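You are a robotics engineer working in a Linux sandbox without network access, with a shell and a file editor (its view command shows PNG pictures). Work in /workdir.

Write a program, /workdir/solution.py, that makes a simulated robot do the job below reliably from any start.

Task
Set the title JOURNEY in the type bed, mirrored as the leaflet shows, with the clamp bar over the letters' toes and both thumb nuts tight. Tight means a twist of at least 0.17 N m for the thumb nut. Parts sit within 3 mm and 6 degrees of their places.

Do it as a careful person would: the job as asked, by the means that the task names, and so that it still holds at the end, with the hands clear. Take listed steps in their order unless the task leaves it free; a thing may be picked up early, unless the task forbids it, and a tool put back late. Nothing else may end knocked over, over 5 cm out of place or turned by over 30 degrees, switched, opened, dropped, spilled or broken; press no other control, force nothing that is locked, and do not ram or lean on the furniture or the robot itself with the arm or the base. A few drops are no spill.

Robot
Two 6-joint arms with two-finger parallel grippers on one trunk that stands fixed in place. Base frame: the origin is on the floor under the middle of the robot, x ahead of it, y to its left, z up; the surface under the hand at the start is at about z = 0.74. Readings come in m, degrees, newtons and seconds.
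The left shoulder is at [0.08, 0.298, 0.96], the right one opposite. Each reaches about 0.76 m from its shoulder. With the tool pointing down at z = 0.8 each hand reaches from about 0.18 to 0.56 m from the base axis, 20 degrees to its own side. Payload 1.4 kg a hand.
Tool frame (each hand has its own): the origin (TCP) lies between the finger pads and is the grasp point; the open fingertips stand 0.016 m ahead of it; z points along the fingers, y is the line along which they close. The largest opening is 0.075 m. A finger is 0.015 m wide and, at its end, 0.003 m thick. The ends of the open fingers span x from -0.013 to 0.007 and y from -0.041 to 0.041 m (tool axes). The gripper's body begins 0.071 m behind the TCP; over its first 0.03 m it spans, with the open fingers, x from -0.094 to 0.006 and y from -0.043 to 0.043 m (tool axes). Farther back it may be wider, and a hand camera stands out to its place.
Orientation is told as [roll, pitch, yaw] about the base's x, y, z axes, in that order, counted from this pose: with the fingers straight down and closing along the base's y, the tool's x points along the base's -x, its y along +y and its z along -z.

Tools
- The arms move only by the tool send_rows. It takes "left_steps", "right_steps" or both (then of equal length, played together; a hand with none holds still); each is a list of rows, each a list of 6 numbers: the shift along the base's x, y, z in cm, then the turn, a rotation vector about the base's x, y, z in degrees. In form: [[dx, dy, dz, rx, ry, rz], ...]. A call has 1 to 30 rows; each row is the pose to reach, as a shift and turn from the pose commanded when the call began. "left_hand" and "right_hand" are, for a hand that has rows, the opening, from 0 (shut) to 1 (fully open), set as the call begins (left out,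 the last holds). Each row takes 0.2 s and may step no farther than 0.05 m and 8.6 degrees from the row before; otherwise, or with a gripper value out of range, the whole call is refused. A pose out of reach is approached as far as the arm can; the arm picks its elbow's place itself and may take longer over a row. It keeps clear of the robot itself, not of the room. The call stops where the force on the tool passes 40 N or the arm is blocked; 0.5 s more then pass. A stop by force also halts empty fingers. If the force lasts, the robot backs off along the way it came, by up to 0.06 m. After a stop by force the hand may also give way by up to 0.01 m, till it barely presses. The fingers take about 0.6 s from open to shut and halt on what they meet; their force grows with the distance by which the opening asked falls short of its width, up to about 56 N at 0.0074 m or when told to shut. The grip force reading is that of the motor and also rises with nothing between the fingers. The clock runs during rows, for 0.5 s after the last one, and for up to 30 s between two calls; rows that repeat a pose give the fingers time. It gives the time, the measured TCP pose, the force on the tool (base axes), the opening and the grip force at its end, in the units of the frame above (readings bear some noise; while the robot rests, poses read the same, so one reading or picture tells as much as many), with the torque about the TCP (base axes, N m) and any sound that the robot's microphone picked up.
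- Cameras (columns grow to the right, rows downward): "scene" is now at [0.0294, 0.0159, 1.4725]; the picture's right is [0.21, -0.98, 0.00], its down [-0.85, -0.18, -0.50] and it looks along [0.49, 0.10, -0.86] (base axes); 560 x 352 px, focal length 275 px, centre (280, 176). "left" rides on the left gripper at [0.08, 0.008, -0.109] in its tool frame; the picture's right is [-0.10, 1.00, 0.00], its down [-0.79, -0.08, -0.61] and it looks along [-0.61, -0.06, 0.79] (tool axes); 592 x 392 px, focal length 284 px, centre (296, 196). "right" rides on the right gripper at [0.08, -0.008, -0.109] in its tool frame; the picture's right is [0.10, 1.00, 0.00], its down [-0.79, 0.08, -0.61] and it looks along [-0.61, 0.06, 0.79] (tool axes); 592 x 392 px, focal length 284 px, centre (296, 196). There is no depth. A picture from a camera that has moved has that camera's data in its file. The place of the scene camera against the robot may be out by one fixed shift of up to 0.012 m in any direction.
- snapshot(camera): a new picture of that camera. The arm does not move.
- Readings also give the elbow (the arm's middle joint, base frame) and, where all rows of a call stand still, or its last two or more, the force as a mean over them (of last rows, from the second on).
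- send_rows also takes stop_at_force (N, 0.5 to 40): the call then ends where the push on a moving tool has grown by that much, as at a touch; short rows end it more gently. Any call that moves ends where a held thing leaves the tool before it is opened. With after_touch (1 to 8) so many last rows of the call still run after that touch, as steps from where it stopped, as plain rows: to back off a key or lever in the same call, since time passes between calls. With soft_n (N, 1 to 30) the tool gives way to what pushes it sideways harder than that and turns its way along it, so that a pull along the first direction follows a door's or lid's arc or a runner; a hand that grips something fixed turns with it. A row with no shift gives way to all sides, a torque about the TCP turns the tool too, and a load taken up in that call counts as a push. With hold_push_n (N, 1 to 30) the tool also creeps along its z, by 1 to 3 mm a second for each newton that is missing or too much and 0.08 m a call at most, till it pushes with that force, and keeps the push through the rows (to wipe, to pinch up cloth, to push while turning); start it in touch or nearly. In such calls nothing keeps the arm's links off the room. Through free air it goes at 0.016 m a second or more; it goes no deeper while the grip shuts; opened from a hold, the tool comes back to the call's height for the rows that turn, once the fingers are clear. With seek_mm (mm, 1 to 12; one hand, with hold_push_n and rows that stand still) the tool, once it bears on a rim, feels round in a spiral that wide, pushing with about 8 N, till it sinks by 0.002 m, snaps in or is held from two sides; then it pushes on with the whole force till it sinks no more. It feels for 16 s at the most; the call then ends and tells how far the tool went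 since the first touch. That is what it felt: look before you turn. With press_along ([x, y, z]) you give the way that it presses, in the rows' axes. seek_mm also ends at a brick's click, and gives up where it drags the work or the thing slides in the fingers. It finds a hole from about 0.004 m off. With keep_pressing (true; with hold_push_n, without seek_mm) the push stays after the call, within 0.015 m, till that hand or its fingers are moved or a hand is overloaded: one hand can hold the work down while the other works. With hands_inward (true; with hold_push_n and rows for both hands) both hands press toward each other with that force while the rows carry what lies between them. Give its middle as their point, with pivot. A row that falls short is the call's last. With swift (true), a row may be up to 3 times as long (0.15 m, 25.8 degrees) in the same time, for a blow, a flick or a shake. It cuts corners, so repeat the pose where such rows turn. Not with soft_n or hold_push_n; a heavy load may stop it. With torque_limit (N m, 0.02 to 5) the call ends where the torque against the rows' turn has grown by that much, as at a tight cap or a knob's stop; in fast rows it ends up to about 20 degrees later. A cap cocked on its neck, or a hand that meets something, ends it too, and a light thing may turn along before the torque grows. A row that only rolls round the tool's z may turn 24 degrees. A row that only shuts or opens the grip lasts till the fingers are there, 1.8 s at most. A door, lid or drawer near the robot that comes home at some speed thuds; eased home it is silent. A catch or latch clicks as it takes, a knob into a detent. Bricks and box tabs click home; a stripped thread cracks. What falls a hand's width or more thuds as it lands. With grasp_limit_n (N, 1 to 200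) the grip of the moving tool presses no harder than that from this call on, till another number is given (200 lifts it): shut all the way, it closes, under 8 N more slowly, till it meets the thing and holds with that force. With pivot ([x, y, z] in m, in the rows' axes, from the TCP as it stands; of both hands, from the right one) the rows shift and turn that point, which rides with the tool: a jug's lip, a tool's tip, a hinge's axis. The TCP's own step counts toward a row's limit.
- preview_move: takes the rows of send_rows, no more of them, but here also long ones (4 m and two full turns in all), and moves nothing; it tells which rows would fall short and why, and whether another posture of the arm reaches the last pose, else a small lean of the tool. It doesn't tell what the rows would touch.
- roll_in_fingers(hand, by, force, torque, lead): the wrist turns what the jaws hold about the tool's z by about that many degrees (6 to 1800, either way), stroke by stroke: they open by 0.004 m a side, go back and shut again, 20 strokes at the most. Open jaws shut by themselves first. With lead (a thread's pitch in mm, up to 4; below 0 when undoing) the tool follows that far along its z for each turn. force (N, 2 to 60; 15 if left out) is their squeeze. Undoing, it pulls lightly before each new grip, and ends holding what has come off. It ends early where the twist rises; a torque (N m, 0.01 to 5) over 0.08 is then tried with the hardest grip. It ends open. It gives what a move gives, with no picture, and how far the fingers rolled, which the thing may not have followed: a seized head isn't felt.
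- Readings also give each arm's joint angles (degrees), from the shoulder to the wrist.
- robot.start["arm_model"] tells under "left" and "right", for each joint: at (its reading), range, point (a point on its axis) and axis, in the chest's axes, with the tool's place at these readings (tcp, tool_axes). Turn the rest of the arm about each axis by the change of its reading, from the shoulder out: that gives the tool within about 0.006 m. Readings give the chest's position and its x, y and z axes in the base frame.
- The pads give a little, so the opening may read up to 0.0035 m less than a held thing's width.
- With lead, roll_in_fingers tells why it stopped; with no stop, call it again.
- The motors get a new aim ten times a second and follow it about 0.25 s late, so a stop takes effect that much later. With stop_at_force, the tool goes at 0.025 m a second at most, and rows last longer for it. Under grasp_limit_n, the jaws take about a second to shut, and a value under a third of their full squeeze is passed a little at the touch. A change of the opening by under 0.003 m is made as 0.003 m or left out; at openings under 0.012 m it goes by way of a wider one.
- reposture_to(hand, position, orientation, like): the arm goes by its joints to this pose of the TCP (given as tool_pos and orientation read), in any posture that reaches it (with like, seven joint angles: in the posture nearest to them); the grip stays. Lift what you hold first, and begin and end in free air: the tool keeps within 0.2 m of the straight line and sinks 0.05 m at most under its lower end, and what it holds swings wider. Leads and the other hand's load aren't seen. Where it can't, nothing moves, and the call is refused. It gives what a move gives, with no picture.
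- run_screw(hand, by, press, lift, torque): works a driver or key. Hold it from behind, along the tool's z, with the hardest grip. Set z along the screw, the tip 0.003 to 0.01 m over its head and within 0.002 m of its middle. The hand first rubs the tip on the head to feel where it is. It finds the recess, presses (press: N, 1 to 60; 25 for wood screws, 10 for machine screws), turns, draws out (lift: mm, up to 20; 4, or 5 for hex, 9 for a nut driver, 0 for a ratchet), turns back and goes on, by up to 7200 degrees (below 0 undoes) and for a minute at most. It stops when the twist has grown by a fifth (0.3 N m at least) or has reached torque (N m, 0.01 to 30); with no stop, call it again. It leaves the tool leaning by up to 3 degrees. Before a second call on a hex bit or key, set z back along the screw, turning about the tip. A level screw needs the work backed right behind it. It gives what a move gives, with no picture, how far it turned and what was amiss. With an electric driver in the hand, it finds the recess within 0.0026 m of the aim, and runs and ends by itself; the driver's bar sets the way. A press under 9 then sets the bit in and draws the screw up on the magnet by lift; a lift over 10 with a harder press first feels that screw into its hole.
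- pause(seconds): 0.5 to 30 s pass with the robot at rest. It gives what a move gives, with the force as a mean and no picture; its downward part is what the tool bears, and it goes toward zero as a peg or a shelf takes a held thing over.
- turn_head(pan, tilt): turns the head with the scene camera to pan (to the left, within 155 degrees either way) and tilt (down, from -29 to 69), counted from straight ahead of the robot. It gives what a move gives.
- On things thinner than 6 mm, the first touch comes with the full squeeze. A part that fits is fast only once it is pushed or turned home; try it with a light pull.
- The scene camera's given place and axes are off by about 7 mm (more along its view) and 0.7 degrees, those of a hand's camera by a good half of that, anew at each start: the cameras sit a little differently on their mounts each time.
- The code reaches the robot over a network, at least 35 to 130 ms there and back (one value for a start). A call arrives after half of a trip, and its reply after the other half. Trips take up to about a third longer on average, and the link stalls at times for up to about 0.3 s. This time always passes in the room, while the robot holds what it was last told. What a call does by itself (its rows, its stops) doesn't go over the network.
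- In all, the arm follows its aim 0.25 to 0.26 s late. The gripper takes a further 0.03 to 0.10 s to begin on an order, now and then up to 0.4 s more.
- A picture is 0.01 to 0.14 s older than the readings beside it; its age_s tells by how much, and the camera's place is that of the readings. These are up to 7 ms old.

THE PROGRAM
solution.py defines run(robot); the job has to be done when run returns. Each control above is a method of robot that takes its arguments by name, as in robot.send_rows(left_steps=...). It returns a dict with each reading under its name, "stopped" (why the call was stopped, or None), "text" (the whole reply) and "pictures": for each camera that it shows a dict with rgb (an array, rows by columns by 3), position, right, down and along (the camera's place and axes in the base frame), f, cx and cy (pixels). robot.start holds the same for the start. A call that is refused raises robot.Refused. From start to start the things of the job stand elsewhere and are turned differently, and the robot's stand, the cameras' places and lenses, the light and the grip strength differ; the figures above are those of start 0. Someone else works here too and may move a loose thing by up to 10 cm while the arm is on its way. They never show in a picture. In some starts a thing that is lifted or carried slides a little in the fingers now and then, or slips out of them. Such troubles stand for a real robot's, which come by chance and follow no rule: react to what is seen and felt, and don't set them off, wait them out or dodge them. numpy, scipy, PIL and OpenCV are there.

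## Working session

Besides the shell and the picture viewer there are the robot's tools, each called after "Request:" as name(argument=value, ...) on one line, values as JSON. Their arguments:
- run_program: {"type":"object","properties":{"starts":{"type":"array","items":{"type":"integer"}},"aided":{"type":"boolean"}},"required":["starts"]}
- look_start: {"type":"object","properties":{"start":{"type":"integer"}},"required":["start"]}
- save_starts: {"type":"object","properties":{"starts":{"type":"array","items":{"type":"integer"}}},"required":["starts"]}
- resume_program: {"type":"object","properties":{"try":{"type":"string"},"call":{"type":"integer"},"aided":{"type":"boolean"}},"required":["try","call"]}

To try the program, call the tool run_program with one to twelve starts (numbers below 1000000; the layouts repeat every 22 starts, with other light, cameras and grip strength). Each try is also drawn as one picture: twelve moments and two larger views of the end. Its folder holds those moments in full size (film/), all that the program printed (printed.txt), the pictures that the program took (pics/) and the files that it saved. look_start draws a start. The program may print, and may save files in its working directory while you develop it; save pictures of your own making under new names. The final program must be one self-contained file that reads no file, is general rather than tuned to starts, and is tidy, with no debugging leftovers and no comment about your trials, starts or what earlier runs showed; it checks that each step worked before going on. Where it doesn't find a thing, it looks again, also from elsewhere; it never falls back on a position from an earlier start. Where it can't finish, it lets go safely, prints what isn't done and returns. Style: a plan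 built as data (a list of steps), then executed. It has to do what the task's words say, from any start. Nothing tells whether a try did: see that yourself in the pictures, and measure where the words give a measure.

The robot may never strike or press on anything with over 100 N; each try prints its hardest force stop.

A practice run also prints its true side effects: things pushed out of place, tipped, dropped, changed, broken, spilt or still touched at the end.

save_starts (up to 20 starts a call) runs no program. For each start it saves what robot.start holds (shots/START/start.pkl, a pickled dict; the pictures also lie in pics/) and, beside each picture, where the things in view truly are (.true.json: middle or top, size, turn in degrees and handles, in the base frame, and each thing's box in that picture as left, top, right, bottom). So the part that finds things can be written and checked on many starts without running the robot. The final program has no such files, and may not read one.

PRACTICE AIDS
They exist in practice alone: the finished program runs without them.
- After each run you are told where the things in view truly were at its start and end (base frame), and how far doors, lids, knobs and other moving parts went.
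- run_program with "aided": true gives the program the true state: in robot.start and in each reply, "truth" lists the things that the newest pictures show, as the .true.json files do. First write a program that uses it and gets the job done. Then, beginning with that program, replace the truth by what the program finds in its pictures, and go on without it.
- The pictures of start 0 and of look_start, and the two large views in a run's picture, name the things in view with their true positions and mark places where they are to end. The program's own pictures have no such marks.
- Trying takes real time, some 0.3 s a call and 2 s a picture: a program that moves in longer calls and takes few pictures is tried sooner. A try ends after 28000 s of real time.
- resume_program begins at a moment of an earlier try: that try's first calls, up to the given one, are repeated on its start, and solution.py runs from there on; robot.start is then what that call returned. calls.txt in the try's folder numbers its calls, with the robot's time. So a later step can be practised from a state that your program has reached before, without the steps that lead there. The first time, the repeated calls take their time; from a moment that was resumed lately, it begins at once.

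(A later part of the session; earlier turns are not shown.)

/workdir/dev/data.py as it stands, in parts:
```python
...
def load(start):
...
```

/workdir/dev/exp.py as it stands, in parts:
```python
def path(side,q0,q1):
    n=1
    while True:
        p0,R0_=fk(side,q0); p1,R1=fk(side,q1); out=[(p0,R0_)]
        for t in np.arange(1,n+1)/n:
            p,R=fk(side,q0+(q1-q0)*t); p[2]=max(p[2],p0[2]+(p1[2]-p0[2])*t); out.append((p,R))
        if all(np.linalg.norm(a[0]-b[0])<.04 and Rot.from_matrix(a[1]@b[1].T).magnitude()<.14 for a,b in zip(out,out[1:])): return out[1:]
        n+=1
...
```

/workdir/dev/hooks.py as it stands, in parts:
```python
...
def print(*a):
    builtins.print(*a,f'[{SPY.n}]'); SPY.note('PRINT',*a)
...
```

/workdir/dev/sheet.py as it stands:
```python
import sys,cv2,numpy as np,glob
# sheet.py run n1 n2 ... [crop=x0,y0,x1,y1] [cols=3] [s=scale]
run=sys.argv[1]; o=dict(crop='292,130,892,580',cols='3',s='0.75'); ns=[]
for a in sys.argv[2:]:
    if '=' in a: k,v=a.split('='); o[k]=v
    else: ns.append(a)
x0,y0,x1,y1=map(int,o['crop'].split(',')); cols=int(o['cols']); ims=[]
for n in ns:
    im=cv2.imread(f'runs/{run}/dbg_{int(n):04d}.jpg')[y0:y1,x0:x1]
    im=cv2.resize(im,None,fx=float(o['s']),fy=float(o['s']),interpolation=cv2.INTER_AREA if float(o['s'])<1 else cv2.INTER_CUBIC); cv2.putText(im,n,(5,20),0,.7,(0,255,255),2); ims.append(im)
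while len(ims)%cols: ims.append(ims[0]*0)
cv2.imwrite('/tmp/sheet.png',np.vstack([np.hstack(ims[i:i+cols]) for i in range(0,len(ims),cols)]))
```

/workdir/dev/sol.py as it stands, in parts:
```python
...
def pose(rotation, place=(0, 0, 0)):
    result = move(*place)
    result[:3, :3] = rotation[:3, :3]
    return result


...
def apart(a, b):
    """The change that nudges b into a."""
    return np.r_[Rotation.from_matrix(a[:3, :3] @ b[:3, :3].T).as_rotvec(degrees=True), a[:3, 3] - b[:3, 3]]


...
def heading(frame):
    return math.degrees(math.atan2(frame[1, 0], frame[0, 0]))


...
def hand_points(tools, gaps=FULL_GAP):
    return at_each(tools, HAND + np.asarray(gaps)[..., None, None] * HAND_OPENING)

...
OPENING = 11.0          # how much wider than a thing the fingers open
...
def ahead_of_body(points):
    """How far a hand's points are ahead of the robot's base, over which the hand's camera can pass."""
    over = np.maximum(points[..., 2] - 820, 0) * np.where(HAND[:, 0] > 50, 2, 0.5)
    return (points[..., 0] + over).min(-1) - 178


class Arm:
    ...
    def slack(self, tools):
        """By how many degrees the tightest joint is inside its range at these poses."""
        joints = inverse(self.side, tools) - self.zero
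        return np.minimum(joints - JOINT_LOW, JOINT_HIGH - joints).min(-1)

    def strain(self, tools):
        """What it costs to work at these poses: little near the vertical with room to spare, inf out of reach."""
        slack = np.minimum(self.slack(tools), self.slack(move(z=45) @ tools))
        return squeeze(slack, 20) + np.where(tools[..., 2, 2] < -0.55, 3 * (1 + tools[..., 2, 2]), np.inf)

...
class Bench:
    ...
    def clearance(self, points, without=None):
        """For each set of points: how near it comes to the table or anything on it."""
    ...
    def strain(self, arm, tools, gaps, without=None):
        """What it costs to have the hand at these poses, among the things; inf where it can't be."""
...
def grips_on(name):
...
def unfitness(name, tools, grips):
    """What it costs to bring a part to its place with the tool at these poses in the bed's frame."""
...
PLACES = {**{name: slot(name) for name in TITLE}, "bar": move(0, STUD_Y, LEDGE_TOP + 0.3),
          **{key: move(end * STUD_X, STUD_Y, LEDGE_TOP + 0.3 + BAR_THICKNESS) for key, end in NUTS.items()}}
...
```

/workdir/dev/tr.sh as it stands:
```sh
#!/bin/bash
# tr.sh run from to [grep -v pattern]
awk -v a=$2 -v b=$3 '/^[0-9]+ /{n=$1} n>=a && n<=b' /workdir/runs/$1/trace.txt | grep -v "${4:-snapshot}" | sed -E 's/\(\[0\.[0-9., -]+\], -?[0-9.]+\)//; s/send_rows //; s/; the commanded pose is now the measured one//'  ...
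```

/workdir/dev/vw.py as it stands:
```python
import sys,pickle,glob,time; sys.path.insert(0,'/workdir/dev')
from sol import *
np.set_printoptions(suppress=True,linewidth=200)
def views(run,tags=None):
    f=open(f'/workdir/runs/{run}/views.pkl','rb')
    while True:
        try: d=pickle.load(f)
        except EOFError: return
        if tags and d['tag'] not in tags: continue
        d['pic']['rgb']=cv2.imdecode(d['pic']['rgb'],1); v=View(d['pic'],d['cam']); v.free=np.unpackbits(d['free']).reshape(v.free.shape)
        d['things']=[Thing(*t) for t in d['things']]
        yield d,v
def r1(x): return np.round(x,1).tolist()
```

View /tmp/sheet.png

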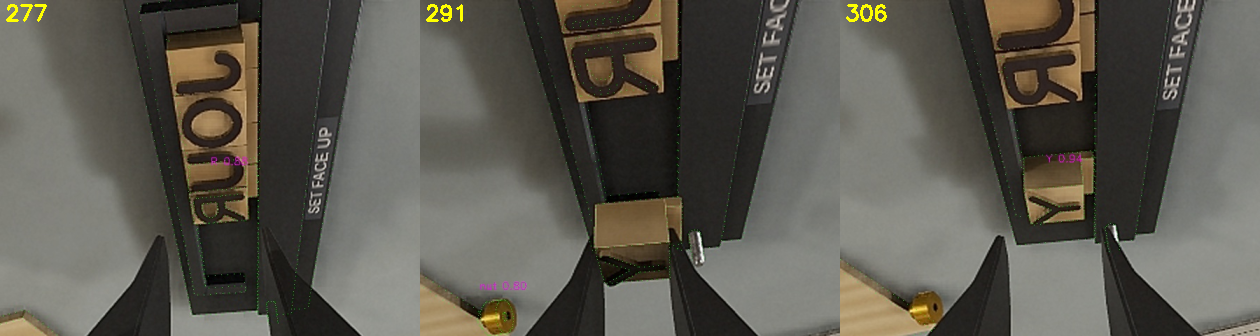

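```bash
cd /workdir && grep -m1 "out of reach" runs/025_start73/trace.txt | cut -c100-600; grep "STEP\|# part\|PRINT" runs/025_start74/trace.txt | cut -c1-120 | head -24; ls runs/025_start74/step* runs/025_start73/step*| tr '\n' ' ' | sed 's/runs.025_//g'
cat > dev/st.py <<'EOF'
import sys,pickle,glob; sys.path.insert(0,'/workdir/dev')
from vw import *
import sol
def from_plain(o):
    if isinstance(o,tuple) and len(o)==3 and isinstance(o[0],str) and o[0]=='OBJ':
        x=object.__new__(getattr(sol,o[1])); vars(x).update(from_plain(o[2])); return x
    if isinstance(o,list): return [from_plain(x) for x in o]
    if isinstance(o,dict): return {k:from_plain(v) for k,v in o.items()}
    return o
def bench_at(run,step,k=0):
    f=sorted(glob.glob(f'/workdir/runs/{run}/step{step:02d}_*.pkl'),key=lambda f:int(f.split('call')[1][:-4]))[k]
    return from_plain(pickle.load(open(f,'rb')))
EOF
cat > /tmp/t2.py <<'EOF'
import sys; sys.path.insert(0,'/workdir/dev')
from st import *
b=bench_at('025_start74',9); arm=b.arms['left']
print(r1(b.bed.pose[:3,3]),heading(b.bed.pose),[(t.name,r1(t.middle),round(t.score,2)) for t in b.loose])
print({k:r1(apart(p.pose,PLACES[k])) for k,p in b.parts.items()})
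g=grips_on('N'); tools=b.bed.pose@PLACES['N']@g.tool
u=unfitness('N',PLACES['N']@g.tool,g); ok=np.isfinite(u)
for op in (OPENING,-3):
    pts=hand_points(tools[ok],g.width[ok]+op)
    print(op,np.isfinite(arm.strain(tools[ok])).sum(),(b.clearance(pts)>1).sum(),(ahead_of_body(pts)>0).sum(),np.isfinite(b.strain(arm,tools[ok],g.width[ok]+op)).sum(), arm.slack(tools[ok]).max())
EOF
OMP_NUM_THREADS=1 python3 /tmp/t2.py
```

```text
037 left hand out of reach, approached as far as the arm can: row 3 (row 3: the arm would meet the robot's body; short by 0.003 m and 0.0 degrees)
   # STEP 0 find the type bed
   # STEP 1 find the parts
   # STEP 2 draw the bed within reach
   # STEP 3 set the J
   # part J [0.1, 0.3, 1.5, -0.4, -0.2, 2.0] 0.83
   # STEP 4 set the O
   # part O [-0.4, 1.1, -1.3, -0.5, 0.8, 3.1] 0.87
   # STEP 5 set the U
   # part U [2.4, 1.6, 3.0, 2.0, 0.7, -0.0] 0.55
   # STEP 6 set the R
   # part R [-0.2, 0.8, -0.8, -2.0, 1.1, 2.8] 0.83
   # STEP 7 set the Y
   # part Y [-0.1, 1.2, 0.2, 0.5, 0.5, 1.8] 0.91
   # STEP 8 set the E
   # part E [0.1, 0.6, 0.4, 0.2, 0.7, 1.8] 0.85
   # STEP 9 set the N
   # PRINT Trying to set the N: the left hand can't get at the N.
   # STEP 9 set the N
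   # PRINT Trying to set the N: the left hand can't get at the N.
   # STEP 9 set the N
   # PRINT Trying to set the N: the left hand can't get at the N.
   # STEP 9 set the N
   # PRINT Trying to set the N: the left hand can't get at the N.
   # STEP 9 set the N
start73/step00_call0.pkl start73/step01_call44.pkl start73/step02_call60.pkl start73/step03_call89.pkl start73/step04_call115.pkl start73/step05_call139.pkl start73/step06_call181.pkl start73/step07_call270.pkl start73/step08_call295.pkl start73/step08_call328.pkl start73/step08_call339.pkl start73/step08_call350.pkl start73/step08_call361.pkl start73/step08_call372.pkl start73/step99_call383.pkl start74/step00_call0.pkl start74/step01_call48.pkl start74/step02_call69.pkl start74/step03_call138.pkl start74/step04_call157.pkl start74/step05_call185.pkl start74/step06_call208.pkl start74/step07_call230.pkl start74/step08_call255.pkl start74/step09_call280.pkl start74/step09_call284.pkl start74/step09_call288.pkl start74/step09_call292.pkl start74/step09_call296.pkl start74/step09_call300.pkl start74/step99_call304.pkl [424.6, -36.9, 741.9] 33.34491420388606 [('nut', [405.5, -410.6, 756.7], np.float64(0.86)), ('nut', [457.6, -361.1, 757.2], np.float64(0.85)), ('bar', [528.6, -259.7, 752.8], np.float64(0.8)), ('S', [483.3, 309.0, 760.6], np.float64(0.93)), ('N', [486.1, 253.4, 757.8], np.float64(0.76)), ('A', [422.2, 187.9, 759.8], np.float64(0.88))]
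{'J': [0.0, 0.0, 1.5, -0.4, -0.2, 0.0], 'O': [0.0, 0.0, -1.3, -0.5, 0.8, 0.0], 'U': [0.0, 0.0, 3.1, 2.0, 0.7, 0.0], 'R': [0.0, 0.0, -0.8, -2.0, 1.1, 0.0], 'Y': [0.0, 0.0, 0.2, 0.5, 0.5, 0.0], 'E': [0.0, 0.0, 0.4, 0.2, 0.7, 0.0]}
11.0 300 87 1272 78 36.61647115926962
-3 300 0 1272 0 36.61647115926962
```

```bash
cd /workdir && dev/tr.sh 025_start74 186 230 "snapshot\|^[0-9]* 2r\|# look"; python3 dev/sheet.py 025_start74 $(ls runs/025_start74/dbg_0{185,19,20,22,230,280}*.jpg | sed 's/.*dbg_0*//; s/.jpg//' | tr '\n' ' ') crop=342,100,842,480 cols=3 s=0.9
```

```text
186 13r[8.53, 33.76, -0.53, 7.69, -9.59, -30.57] left_hand=0.493 [0.5371, 0.3221, 0.8231] [2.5, 0.7, 0.2] 0.0364 
188 5r[0.24, 0.1, -1.99, 0.04, -0.08, 0.19] [0.5407, 0.3219, 0.8087] [0.4, 0.1, -0.7] 0.0364 
189 2r[-0.12, 0.12, -0.55, 0.03, 0.62, 0.09] [0.5391, 0.3225, 0.8028] [-1.2, -0.2, 0.8] 0.0364 
   # reach miss [-0.0, 0.2, -0.1, -0.4, -0.6, -0.3] lag [-0.0, 0.2, -0.0, -0.4, 0.2, -3.1]
190 5r[0.42, 0.07, -2.14, 0.04, -0.18, 0.09] [0.5428, 0.323, 0.7811] [-1.2, 0.3, 0.4] 0.0364 
   # reach miss [-0.0, -0.0, -0.1, -0.5, -0.3, -0.3] lag [0.0, 0.2, 0.1, 0.1, 0.5, -2.7]
191 3r[0.0, 0.0, 0.0, 0.0, 0.0, 0.0] grasp_limit_n=25 left_hand=0.0 [0.5414, 0.3226, 0.7799] [-1.5, 0.0, -0.2] 0.0252 
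192 4r[0.0, 0.0, 3.6, 0.0, 0.0, 0.0] [0.5412, 0.3227, 0.8111] [0.8, -0.6, -0.2] 0.0252 
   # load U 0.82 change [0.0, 0.3, -0.1, -2.9, 0.1, 0.4] gap 25.2 z 790.8 [0.549, 0.319, 0.79]
194 14r[-11.1, -35.93, 1.54, -4.38, -0.61, 31.05] [0.4296, -0.0361, 0.8305] [-3.6, 3.7, 0.3] 0.0252 
195 3r[0.01, -0.0, -1.51, 0.0, 0.0, 0.0] [0.4315, -0.0368, 0.8169] [-0.7, 0.3, 0.6] 0.0252 
   # reach miss [-0.2, -0.2, -0.0, -0.5, -0.9, 2.2] lag [0.2, 0.2, 0.0, 0.5, 0.9, -2.2]
   # load U 0.88 change [0.0, 0.1, -0.1, 1.3, 0.2, -1.8] gap 25.2 z 798.2 [0.443, -0.023, 0.795]
   # bed True 0.73 [426.6, -34.1, 738.8] 33.28 0.17  ('load in bed', [-0.4, -0.0, 0.0, 15.6, 11.8, 47.9])
197 2r[0.26, 0.24, -0.39, 0.32, 0.19, -0.02] [0.4332, -0.0343, 0.8123] [-0.6, 1.2, 0.1] 0.0252 
   # reach miss [0.0, 0.2, 0.0, -0.9, 0.1, -0.6] lag [0.2, 0.0, 0.0, 1.5, 0.8, -1.6]
   # load U 0.91 change [-0.0, -0.1, -0.0, -0.2, -0.0, 0.2] gap 25.2 z 793.5 [0.445, -0.021, 0.79]
   # bed True 0.7 [426.3, -34.0, 739.3] 33.08 0.17  ('load in bed', [0.1, -0.0, 0.3, 18.6, 13.1, 42.8])
199 4r[0.06, -0.02, -1.78, -0.09, -0.06, -0.28] [0.4346, -0.0354, 0.7965] [0.5, -0.1, 0.6] 0.0252 
200 2r[-0.06, 0.06, -0.14, 0.01, 0.09, -0.23] [0.434, -0.0343, 0.7913] [0.9, -0.4, 0.3] 0.0252 
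201 2r[-0.02, -0.01, 0.22, -0.04, 0.06, 0.17] [0.4336, -0.0334, 0.7914] [1.3, -0.1, 0.5] 0.0252 
202 2r[0.01, -0.08, 0.22, -0.1, 0.02, 0.16] [0.4331, -0.033, 0.7938] [0.2, 0.3, -0.2] 0.0252 
203 2r[0.05, -0.11, 0.05, -0.24, -0.15, -0.1] [0.4346, -0.0345, 0.797] [0.9, 0.5, 0.2] 0.0252 
   # reach miss [-0.1, 0.2, 0.1, 0.8, -0.0, 2.5] lag [-0.1, -0.1, -0.1, 0.5, -0.5, -0.6]
204 14r[0.17, 0.83, -1.95, 0.0, 0.0, 0.0] [0.4353, -0.0326, 0.7897] [-2.1, 1.0, 3.2] 0.0252 
   # held [-1.6, 0.8, -0.3, 20.7, 12.5, 19.9] lag [1.6, 0.2, 0.4, 1.5, 5.9, -12.8]
205 1r[-0.15, -0.59, 1.08, -1.59, -0.19, -0.37] [0.435, -0.0337, 0.7908] [-0.4, 0.4, 0.3] 0.0252 
206 3r[0.0, 0.0, 0.0, 0.0, 0.0, 0.0] left_hand=0.483 [0.435, -0.0334, 0.789] [0.3, -0.9, -0.2] 0.0364 
207 5r[-0.74, -0.34, 4.58, -0.26, -0.0, -0.04] [0.4272, -0.0351, 0.8311] [2.9, -2.7, -0.6] 0.0364 
   # bed True 0.7 [425.8, -35.3, 739.3] 33.3 0.1  
   # part U [2.4, 1.6, 3.0, 2.0, 0.7, -0.0] 0.55
   # STEP 6 set the R
   # plan R [583.5, 284.0, 757.7] w 26.0 tilt 20 grip [-7.2, 0.0, 30.0] [0.3, 0.0, -0.9] drop None
209 13r[14.73, 31.47, -1.11, 8.45, -10.97, -38.19] left_hand=0.493 [0.5721, 0.2795, 0.8205] [3.9, 0.2, -1.6] 0.0364 
211 5r[1.3, -0.27, -1.91, 0.35, 0.54, 0.12] [0.5875, 0.2779, 0.8047] [-2.7, -0.6, 0.2] 0.0364 
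212 2r[-0.17, -0.08, -0.23, 0.3, 0.3, 0.11] [0.5875, 0.2762, 0.8041] [-0.9, 0.7, 0.6] 0.0364 
213 2r[-0.17, 0.04, -0.19, -0.03, 0.21, 0.19] [0.5847, 0.2768, 0.8] [0.1, 0.7, -0.3] 0.0364 
   # reach miss [-0.1, 0.1, 0.3, -0.4, -0.0, -1.4] lag [0.2, 0.2, -0.2, 0.1, -1.1, -0.8]
214 5r[0.77, -0.08, -1.93, 0.08, -0.13, -0.25] [0.5915, 0.2757, 0.7819] [-0.8, 0.2, 0.3] 0.0364 
215 2r[0.06, 0.02, -0.09, -0.09, -0.21, 0.12] [0.5919, 0.2762, 0.7808] [-0.7, -0.5, 0.2] 0.0364 
   # reach miss [0.1, 0.3, -0.1, -0.5, 0.2, 0.2] lag [-0.0, -0.3, -0.0, 1.2, -1.2, -1.8]
216 3r[0.0, 0.0, 0.0, 0.0, 0.0, 0.0] grasp_limit_n=25 left_hand=0.0 [0.5928, 0.2756, 0.7786] [-0.6, 0.0, 0.5] 0.0252 
217 4r[0.0, 0.0, 3.6, 0.0, 0.0, 0.0] [0.5913, 0.2755, 0.8101] [-0.6, 0.9, 0.5] 0.0255 
   # load R 0.72 change [0.3, 2.1, -0.1, -0.4, 0.1, -1.7] gap 25.5 z 789.4 [0.594, 0.274, 0.791]
219 14r[-17.54, -32.09, 1.37, -4.44, -2.08, 39.19] [0.4175, -0.0447, 0.8267] [1.1, -0.2, -0.2] 0.0252 
220 2r[0.0, -0.01, -1.48, 0.0, 0.0, 0.0] [0.4189, -0.0455, 0.8159] [-0.8, 0.0, -0.3] 0.0252 
   # reach miss [-0.2, 0.1, 0.1, 1.1, 0.4, 1.9] lag [0.2, -0.1, -0.1, -1.1, -0.4, -1.9]
   # load R 0.86 change [0.2, -0.3, 0.1, 0.6, -0.1, -0.8] gap 25.2 z 797.2 [0.429, -0.032, 0.796]
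   # bed True 0.68 [426.3, -34.4, 739.6] 33.16 0.28  ('load in bed', [-0.3, -0.3, 0.1, 0.7, 11.7, 46.1])
222 5r[0.04, 0.11, -2.12, 0.08, 0.37, -0.11] [0.4188, -0.0458, 0.7952] [0.2, -0.5, 0.8] 0.0252 
223 2r[0.04, 0.1, -0.04, 0.11, 0.29, -0.05] [0.4187, -0.0442, 0.794] [0.1, 0.9, -0.5] 0.0252 
224 2r[0.04, -0.02, 0.05, -0.12, 0.06, -0.04] [0.4187, -0.0442, 0.794] [-1.7, 0.3, 0.4] 0.0252 
225 2r[0.04, -0.02, 0.05, -0.12, 0.06, -0.04] [0.4195, -0.0449, 0.7945] [-1.6, -0.5, -0.2] 0.0252 
   # reach miss [0.1, 0.2, 0.0, 0.2, -0.5, -0.1] lag [-0.0, 0.1, -0.2, 0.0, 0.6, -1.1]
226 14r[0.17, 0.83, -1.69, 0.0, 0.0, 0.0] [0.4196, -0.0402, 0.785] [-0.6, 1.4, 1.9] 0.0252 
   # held [-1.0, 0.7, -0.3, 3.5, 15.6, 15.1] lag [1.2, 0.3, 0.2, 1.6, 4.2, -8.5]
227 1r[-0.16, -0.42, 0.65, -1.17, -0.26, -0.17] [0.4195, -0.0404, 0.7861] [1.4, -1.8, 0.6] 0.0252 
228 3r[0.0, 0.0, 0.0, 0.0, 0.0, 0.0] left_hand=0.483 [0.4195, -0.0407, 0.786] [0.0, -0.7, 0.3] 0.0364 
229 5r[-1.46, -0.85, 4.5, -0.43, -0.29, -0.11] [0.4043, -0.0466, 0.8241] [0.7, 0.0, -0.1] 0.0364 
   # bed True 0.71 [426.4, -35.0, 739.9] 33.14 0.24  
   # part R [-0.2, 0.8, -0.8, -2.0, 1.1, 2.8] 0.83
   # STEP 7 set the Y
   # plan Y [490.9, 187.2, 758.5] w 26.0 tilt 0 grip [0.0, 0.0, 31.2] [0.0, 0.0, -1.0] drop None
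```

View /tmp/sheet.png

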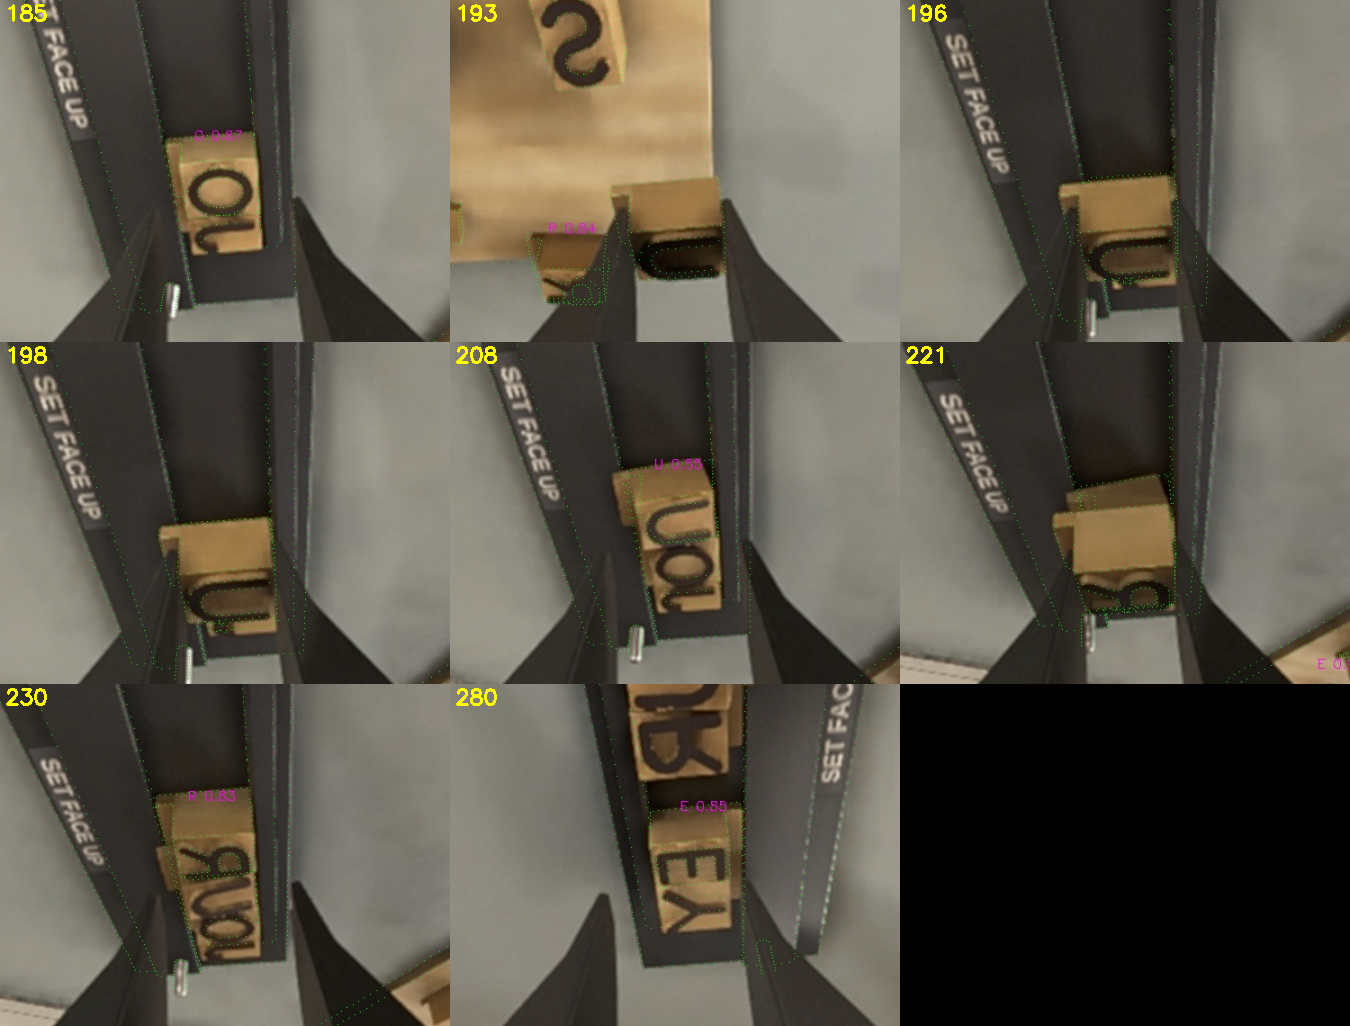

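```bash
cd /workdir && dev/tr.sh 025_start72 505 546 "snapshot\|^[0-9]* 2r\|# look\|reach miss"; echo; dev/tr.sh 025_start71 555 672 "snapshot\|^[0-9]* \|# look\|reach miss\|# load"; grep "# bed" runs/025_start71/trace.txt | head -12 | cut -c1-80
```

```text
505 9r[-0.01, 0.0, -2.15, 0.0, 0.0, 0.0] [0.3114, 0.0042, 0.7855] [0.2, -0.4, 1.7] 0.0154 
   # held [0.4, 0.3, -0.0, 0.2, -12.9, 17.5] lag [0.3, 0.1, 0.1, -0.3, 1.7, -3.9]
506 1r[0.03, -0.17, 0.19, -0.29, -0.13, -0.11] [0.3114, 0.0042, 0.7858] [-1.1, 0.6, 0.1] 0.0154 
507 3r[0.0, 0.0, 0.0, 0.0, 0.0, 0.0] right_hand=0.352 [0.3123, 0.005, 0.7854] [0.9, 0.7, -0.1] 0.0262 
508 5r[-0.02, 0.04, 4.7, 0.13, -0.29, 0.0] [0.3107, 0.0031, 0.8258] [1.3, -0.3, -0.4] 0.0262 
   # bed True 0.85 [315.6, 4.7, 740.2] -86.39 0.19  
   # part bar [-0.9, 0.1, 0.1, 0.2, 0.5, 0.5] 0.94
   # STEP 12 check the row under the bar
510 6r[4.39, 0.35, -0.95, -0.32, 1.31, -3.84] [0.3551, 0.0085, 0.8222] [-1.9, -0.5, -0.6] 0.0262 
   # bed True 0.74 [315.7, 5.0, 739.6] -86.42 0.12  
   # part J [1.2, 1.9, -0.0, 2.2, 0.8, -0.5] 0.88
   # part O [1.7, -1.1, 0.4, 1.7, 0.5, 0.3] 0.83
   # part U [0.1, -2.1, -1.5, 0.9, 0.0, 1.6] 0.78
   # part R [2.9, -0.7, 0.1, 0.9, 1.4, -1.4] 0.83
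   # part Y [3.0, -0.8, -1.0, -1.8, 1.4, -1.7] 0.85
   # part E [0.6, -2.8, -0.2, -1.1, 0.9, -0.8] 0.7
   # part N [2.3, -4.8, -0.7, -1.2, -0.1, -0.7] 0.78
   # part bar [-1.3, 0.2, 0.1, 0.6, 0.4, 0.8] 0.9
   # STEP 13 put on the first nut
   # plan nut [424.4, -212.3, 757.2] w 25.0 tilt 0 grip [0.0, 0.0, 23.0] [0.0, 0.0, -1.0] drop None
512 10r[7.79, -22.48, -0.53, -0.77, -0.28, -0.01] right_hand=0.48 [0.4326, -0.2154, 0.8134] [0.6, 0.5, -0.6] 0.0362 
514 5r[0.06, 0.09, -2.17, 0.24, -0.31, 0.37] [0.4337, -0.2156, 0.7945] [1.2, 0.4, 0.5] 0.0362 
515 2r[-0.04, 0.08, -0.2, -0.06, 0.33, -0.3] [0.4329, -0.2157, 0.7921] [-0.4, 0.2, 1.6] 0.0362 
516 5r[0.02, 0.12, -2.25, -0.07, 0.08, 0.17] [0.4353, -0.214, 0.7709] [0.0, 0.1, 0.1] 0.0362 
517 2r[-0.15, -0.04, -0.09, -0.12, 0.19, 0.05] [0.4337, -0.2149, 0.7701] [0.2, 0.0, 0.6] 0.0362 
518 3r[0.0, 0.0, 0.0, 0.0, 0.0, 0.0] grasp_limit_n=25 right_hand=0.0 [0.433, -0.215, 0.7685] [-0.1, 0.1, -0.4] 0.024 
519 4r[0.0, 0.0, 3.6, 0.0, 0.0, 0.0] [0.4295, -0.2156, 0.7999] [0.2, 0.5, -0.5] 0.024 
   # load nut 0.9 change [0.0, 0.8, -0.0, 0.1, 0.1, -0.9] gap 24.0 z 787.4 [0.43, -0.217, 0.788]
521 8r[-11.53, 11.72, 1.53, 0.49, -0.95, 3.28] [0.3138, -0.0966, 0.8169] [0.6, -0.1, 0.1] 0.024 
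522 2r[0.0, 0.0, -0.42, -0.0, 0.0, -0.0] [0.3158, -0.0958, 0.8153] [0.5, 0.2, -0.7] 0.024 
   # load nut 0.9 change [-0.0, -0.0, 0.0, 0.3, -0.0, -0.4] gap 24.0 z 802.7 [0.317, -0.099, 0.803]
   # bed True 0.84 [314.7, 4.4, 739.6] -86.41 0.13  ('load in bed', [-0.1, 0.3, -90.1, 99.5, -14.2, 53.9])
524 3r[0.01, -0.18, -1.1, -0.26, 0.07, 0.05] [0.3158, -0.0979, 0.8036] [-1.8, -0.9, 0.4] 0.024 
   # load nut 0.89 change [-0.0, -0.5, 0.0, -0.1, 0.0, -0.1] gap 24.0 z 791.2 [0.317, -0.101, 0.792]
   # bed True 0.86 [314.7, 4.4, 738.6] -86.33 0.15  ('load in bed', [0.4, 0.6, -90.2, 101.3, -14.4, 43.7])
526 2r[0.03, 0.01, -0.26, -0.12, 0.43, 0.18] [0.3157, -0.099, 0.8005] [0.1, -0.6, -0.3] 0.024 
527 2r[0.04, 0.08, -0.05, 0.21, -0.03, -0.09] [0.3163, -0.0978, 0.8003] [-0.3, -0.9, 0.1] 0.024 
528 6r[-0.0, 0.0, -1.0, 0.0, 0.0, 0.0] [0.3183, -0.0971, 0.7969] [-0.9, -0.1, 3.5] 0.024 
   # held [0.2, -0.3, 89.9, 100.7, -12.0, 37.0] lag [-0.2, 0.2, 0.1, -1.0, -0.7, -5.3]
529 1r[0.1, 0.07, 0.38, 0.15, -0.25, -0.06] [0.3185, -0.0972, 0.7972] [0.1, -0.4, 2.5] 0.024 
530 29r[-0.0, 0.0, -0.9, 0.0, 0.0, 0.0] [0.3183, -0.097, 0.7966] [-0.4, -0.9, 7.1] 0.024 
   # held [0.2, 0.7, -89.9, 100.5, -11.9, 36.7] lag [-0.4, 0.3, -0.1, -0.0, -0.1, -10.2]
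531 1r[0.0, 0.01, 1.12, 0.43, -0.26, 0.11] [0.3182, -0.0971, 0.7975] [0.2, 0.2, 0.2] 0.024 
532 3r[1.1, 0.07, -0.0, 0.0, 0.0, 0.0] [0.327, -0.0971, 0.7961] [-0.7, -1.4, -0.6] 0.024 
   # held [0.1, 0.7, -89.9, 100.9, -3.3, 36.2] lag [0.0, -0.1, -0.0, 2.3, 0.8, 1.5]
533 5r[-2.2, -0.14, 0.01, 0.0, 0.0, 0.0] [0.3217, -0.0971, 0.7949] [4.2, -0.6, -1.3] 0.024 
   # held [3.1, -2.4, 89.7, 100.8, -7.4, 34.7] lag [-0.3, 2.9, 0.4, -14.4, -0.6, 2.7]
534 3r[1.1, 0.07, -0.0, 0.0, 0.0, 0.0] [0.3232, -0.0974, 0.7975] [0.7, -0.4, -0.5] 0.024 
   # held [1.6, -1.8, 90.0, 101.3, -6.5, 37.5] lag [0.4, 1.5, 0.1, -4.9, 0.4, 0.1]
   # caught True
535 1r[0.49, -0.04, -0.21, -0.36, -1.54, -0.13] [0.3243, -0.0974, 0.7948] [0.0, -0.4, -0.3] 0.024 
536 3r[0.0, 0.0, 0.0, 0.0, 0.0, 0.0] right_hand=0.467 [0.3236, -0.0978, 0.7953] [0.0, -0.3, 0.1] 0.0351 
537 4r[-0.18, -0.04, 4.49, -0.07, -0.3, -0.21] [0.3204, -0.0994, 0.8355] [2.0, 1.6, -0.9] 0.0351 
   # bed True 0.82 [314.0, 5.3, 738.7] -86.27 0.15  
   # part first nut [-0.3, -1.5, 0.0, -0.1, -1.2, -5.0] 0.33
539 4r[1.36, 0.56, -0.86, 0.2, 2.67, -3.41] [0.3358, -0.0945, 0.8302] [-1.0, -0.5, -0.6] 0.0351 
   # bed True 0.76 [314.8, 4.6, 739.1] -86.44 0.19  
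   # part first nut [1.1, 0.2, 0.0, 1.1, -0.0, -4.0] 0.26
541 4r[0.05, -0.07, 0.04, -0.0, -0.0, -0.0] [0.336, -0.0946, 0.8314] [-1.9, -1.0, 0.2] 0.0351 
   # bed True 0.76 [314.5, 4.3, 739.5] -86.38 0.21  
   # part first nut [-0.6, -2.9, 0.0, 0.2, -1.1, -4.8] 0.29
   # PRINT Trying to put on the first nut: not in place: first nut.
543 pause seconds=0.5 [0.3361, -0.0945, 0.8314] [-0.5, 0.2, -0.4] 0.0351 
544 1r[-0.19, 0.27, 0.0, -0.06, -0.08, -0.2] [0.2171, 0.5338, 0.9502] [0.0, -0.8, -0.8] 0.0362 
545 pause seconds=0.5 [0.3362, -0.0945, 0.8314] [-0.2, -0.6, -0.4] 0.0351 
546 1r[0.07, -0.16, -0.08, 0.06, -0.45, 0.03] [0.3367, -0.0955, 0.8299] [0.3, 0.6, 1.1] 0.0351 
   # STEP 13 put on the first nut
   # PRINT Trying to put on the first nut: the right hand can't get at the nut.

   # bed False 0.58 [480.5, -17.2, 740.0] 101.82 0.0 ([0.477, -0.013, 0.758], 10
   # bed True 0.7 [480.3, -17.8, 740.3] 101.6 0.11 ([0.477, -0.013, 0.758], 103.
   # bed False 0.57 [480.3, -17.8, 740.3] 101.6 0.11 ([0.477, -0.013, 0.758], 10
   # bed True 0.7 [480.3, -17.6, 740.4] 101.7 0.11 ([0.477, -0.013, 0.758], 103.
   # bed False 0.57 [480.3, -17.6, 740.4] 101.7 0.11 ([0.477, -0.013, 0.758], 10
   # bed True 0.7 [480.3, -17.5, 740.2] 101.54 0.1 ([0.477, -0.013, 0.758], 103.
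   # bed False 0.57 [480.3, -17.5, 740.2] 101.54 0.1 ([0.477, -0.013, 0.758], 10
   # bed True 0.7 [480.5, -17.8, 740.3] 101.56 0.1 ([0.477, -0.013, 0.758], 103.
   # bed True 0.58 [479.2, -17.4, 740.5] 101.72 0.09 ([0.477, -0.013, 0.758], 10
   # bed True 0.69 [347.2, -46.6, 738.7] 101.41 0.11 ([0.345, -0.042, 0.758], 10
   # bed True 0.76 [347.9, -42.7, 738.1] 101.61 0.23 ([0.345, -0.042, 0.758], 10
   # bed True 0.75 [347.6, -42.4, 738.5] 101.64 0.17 ([0.345, -0.042, 0.758], 10
```

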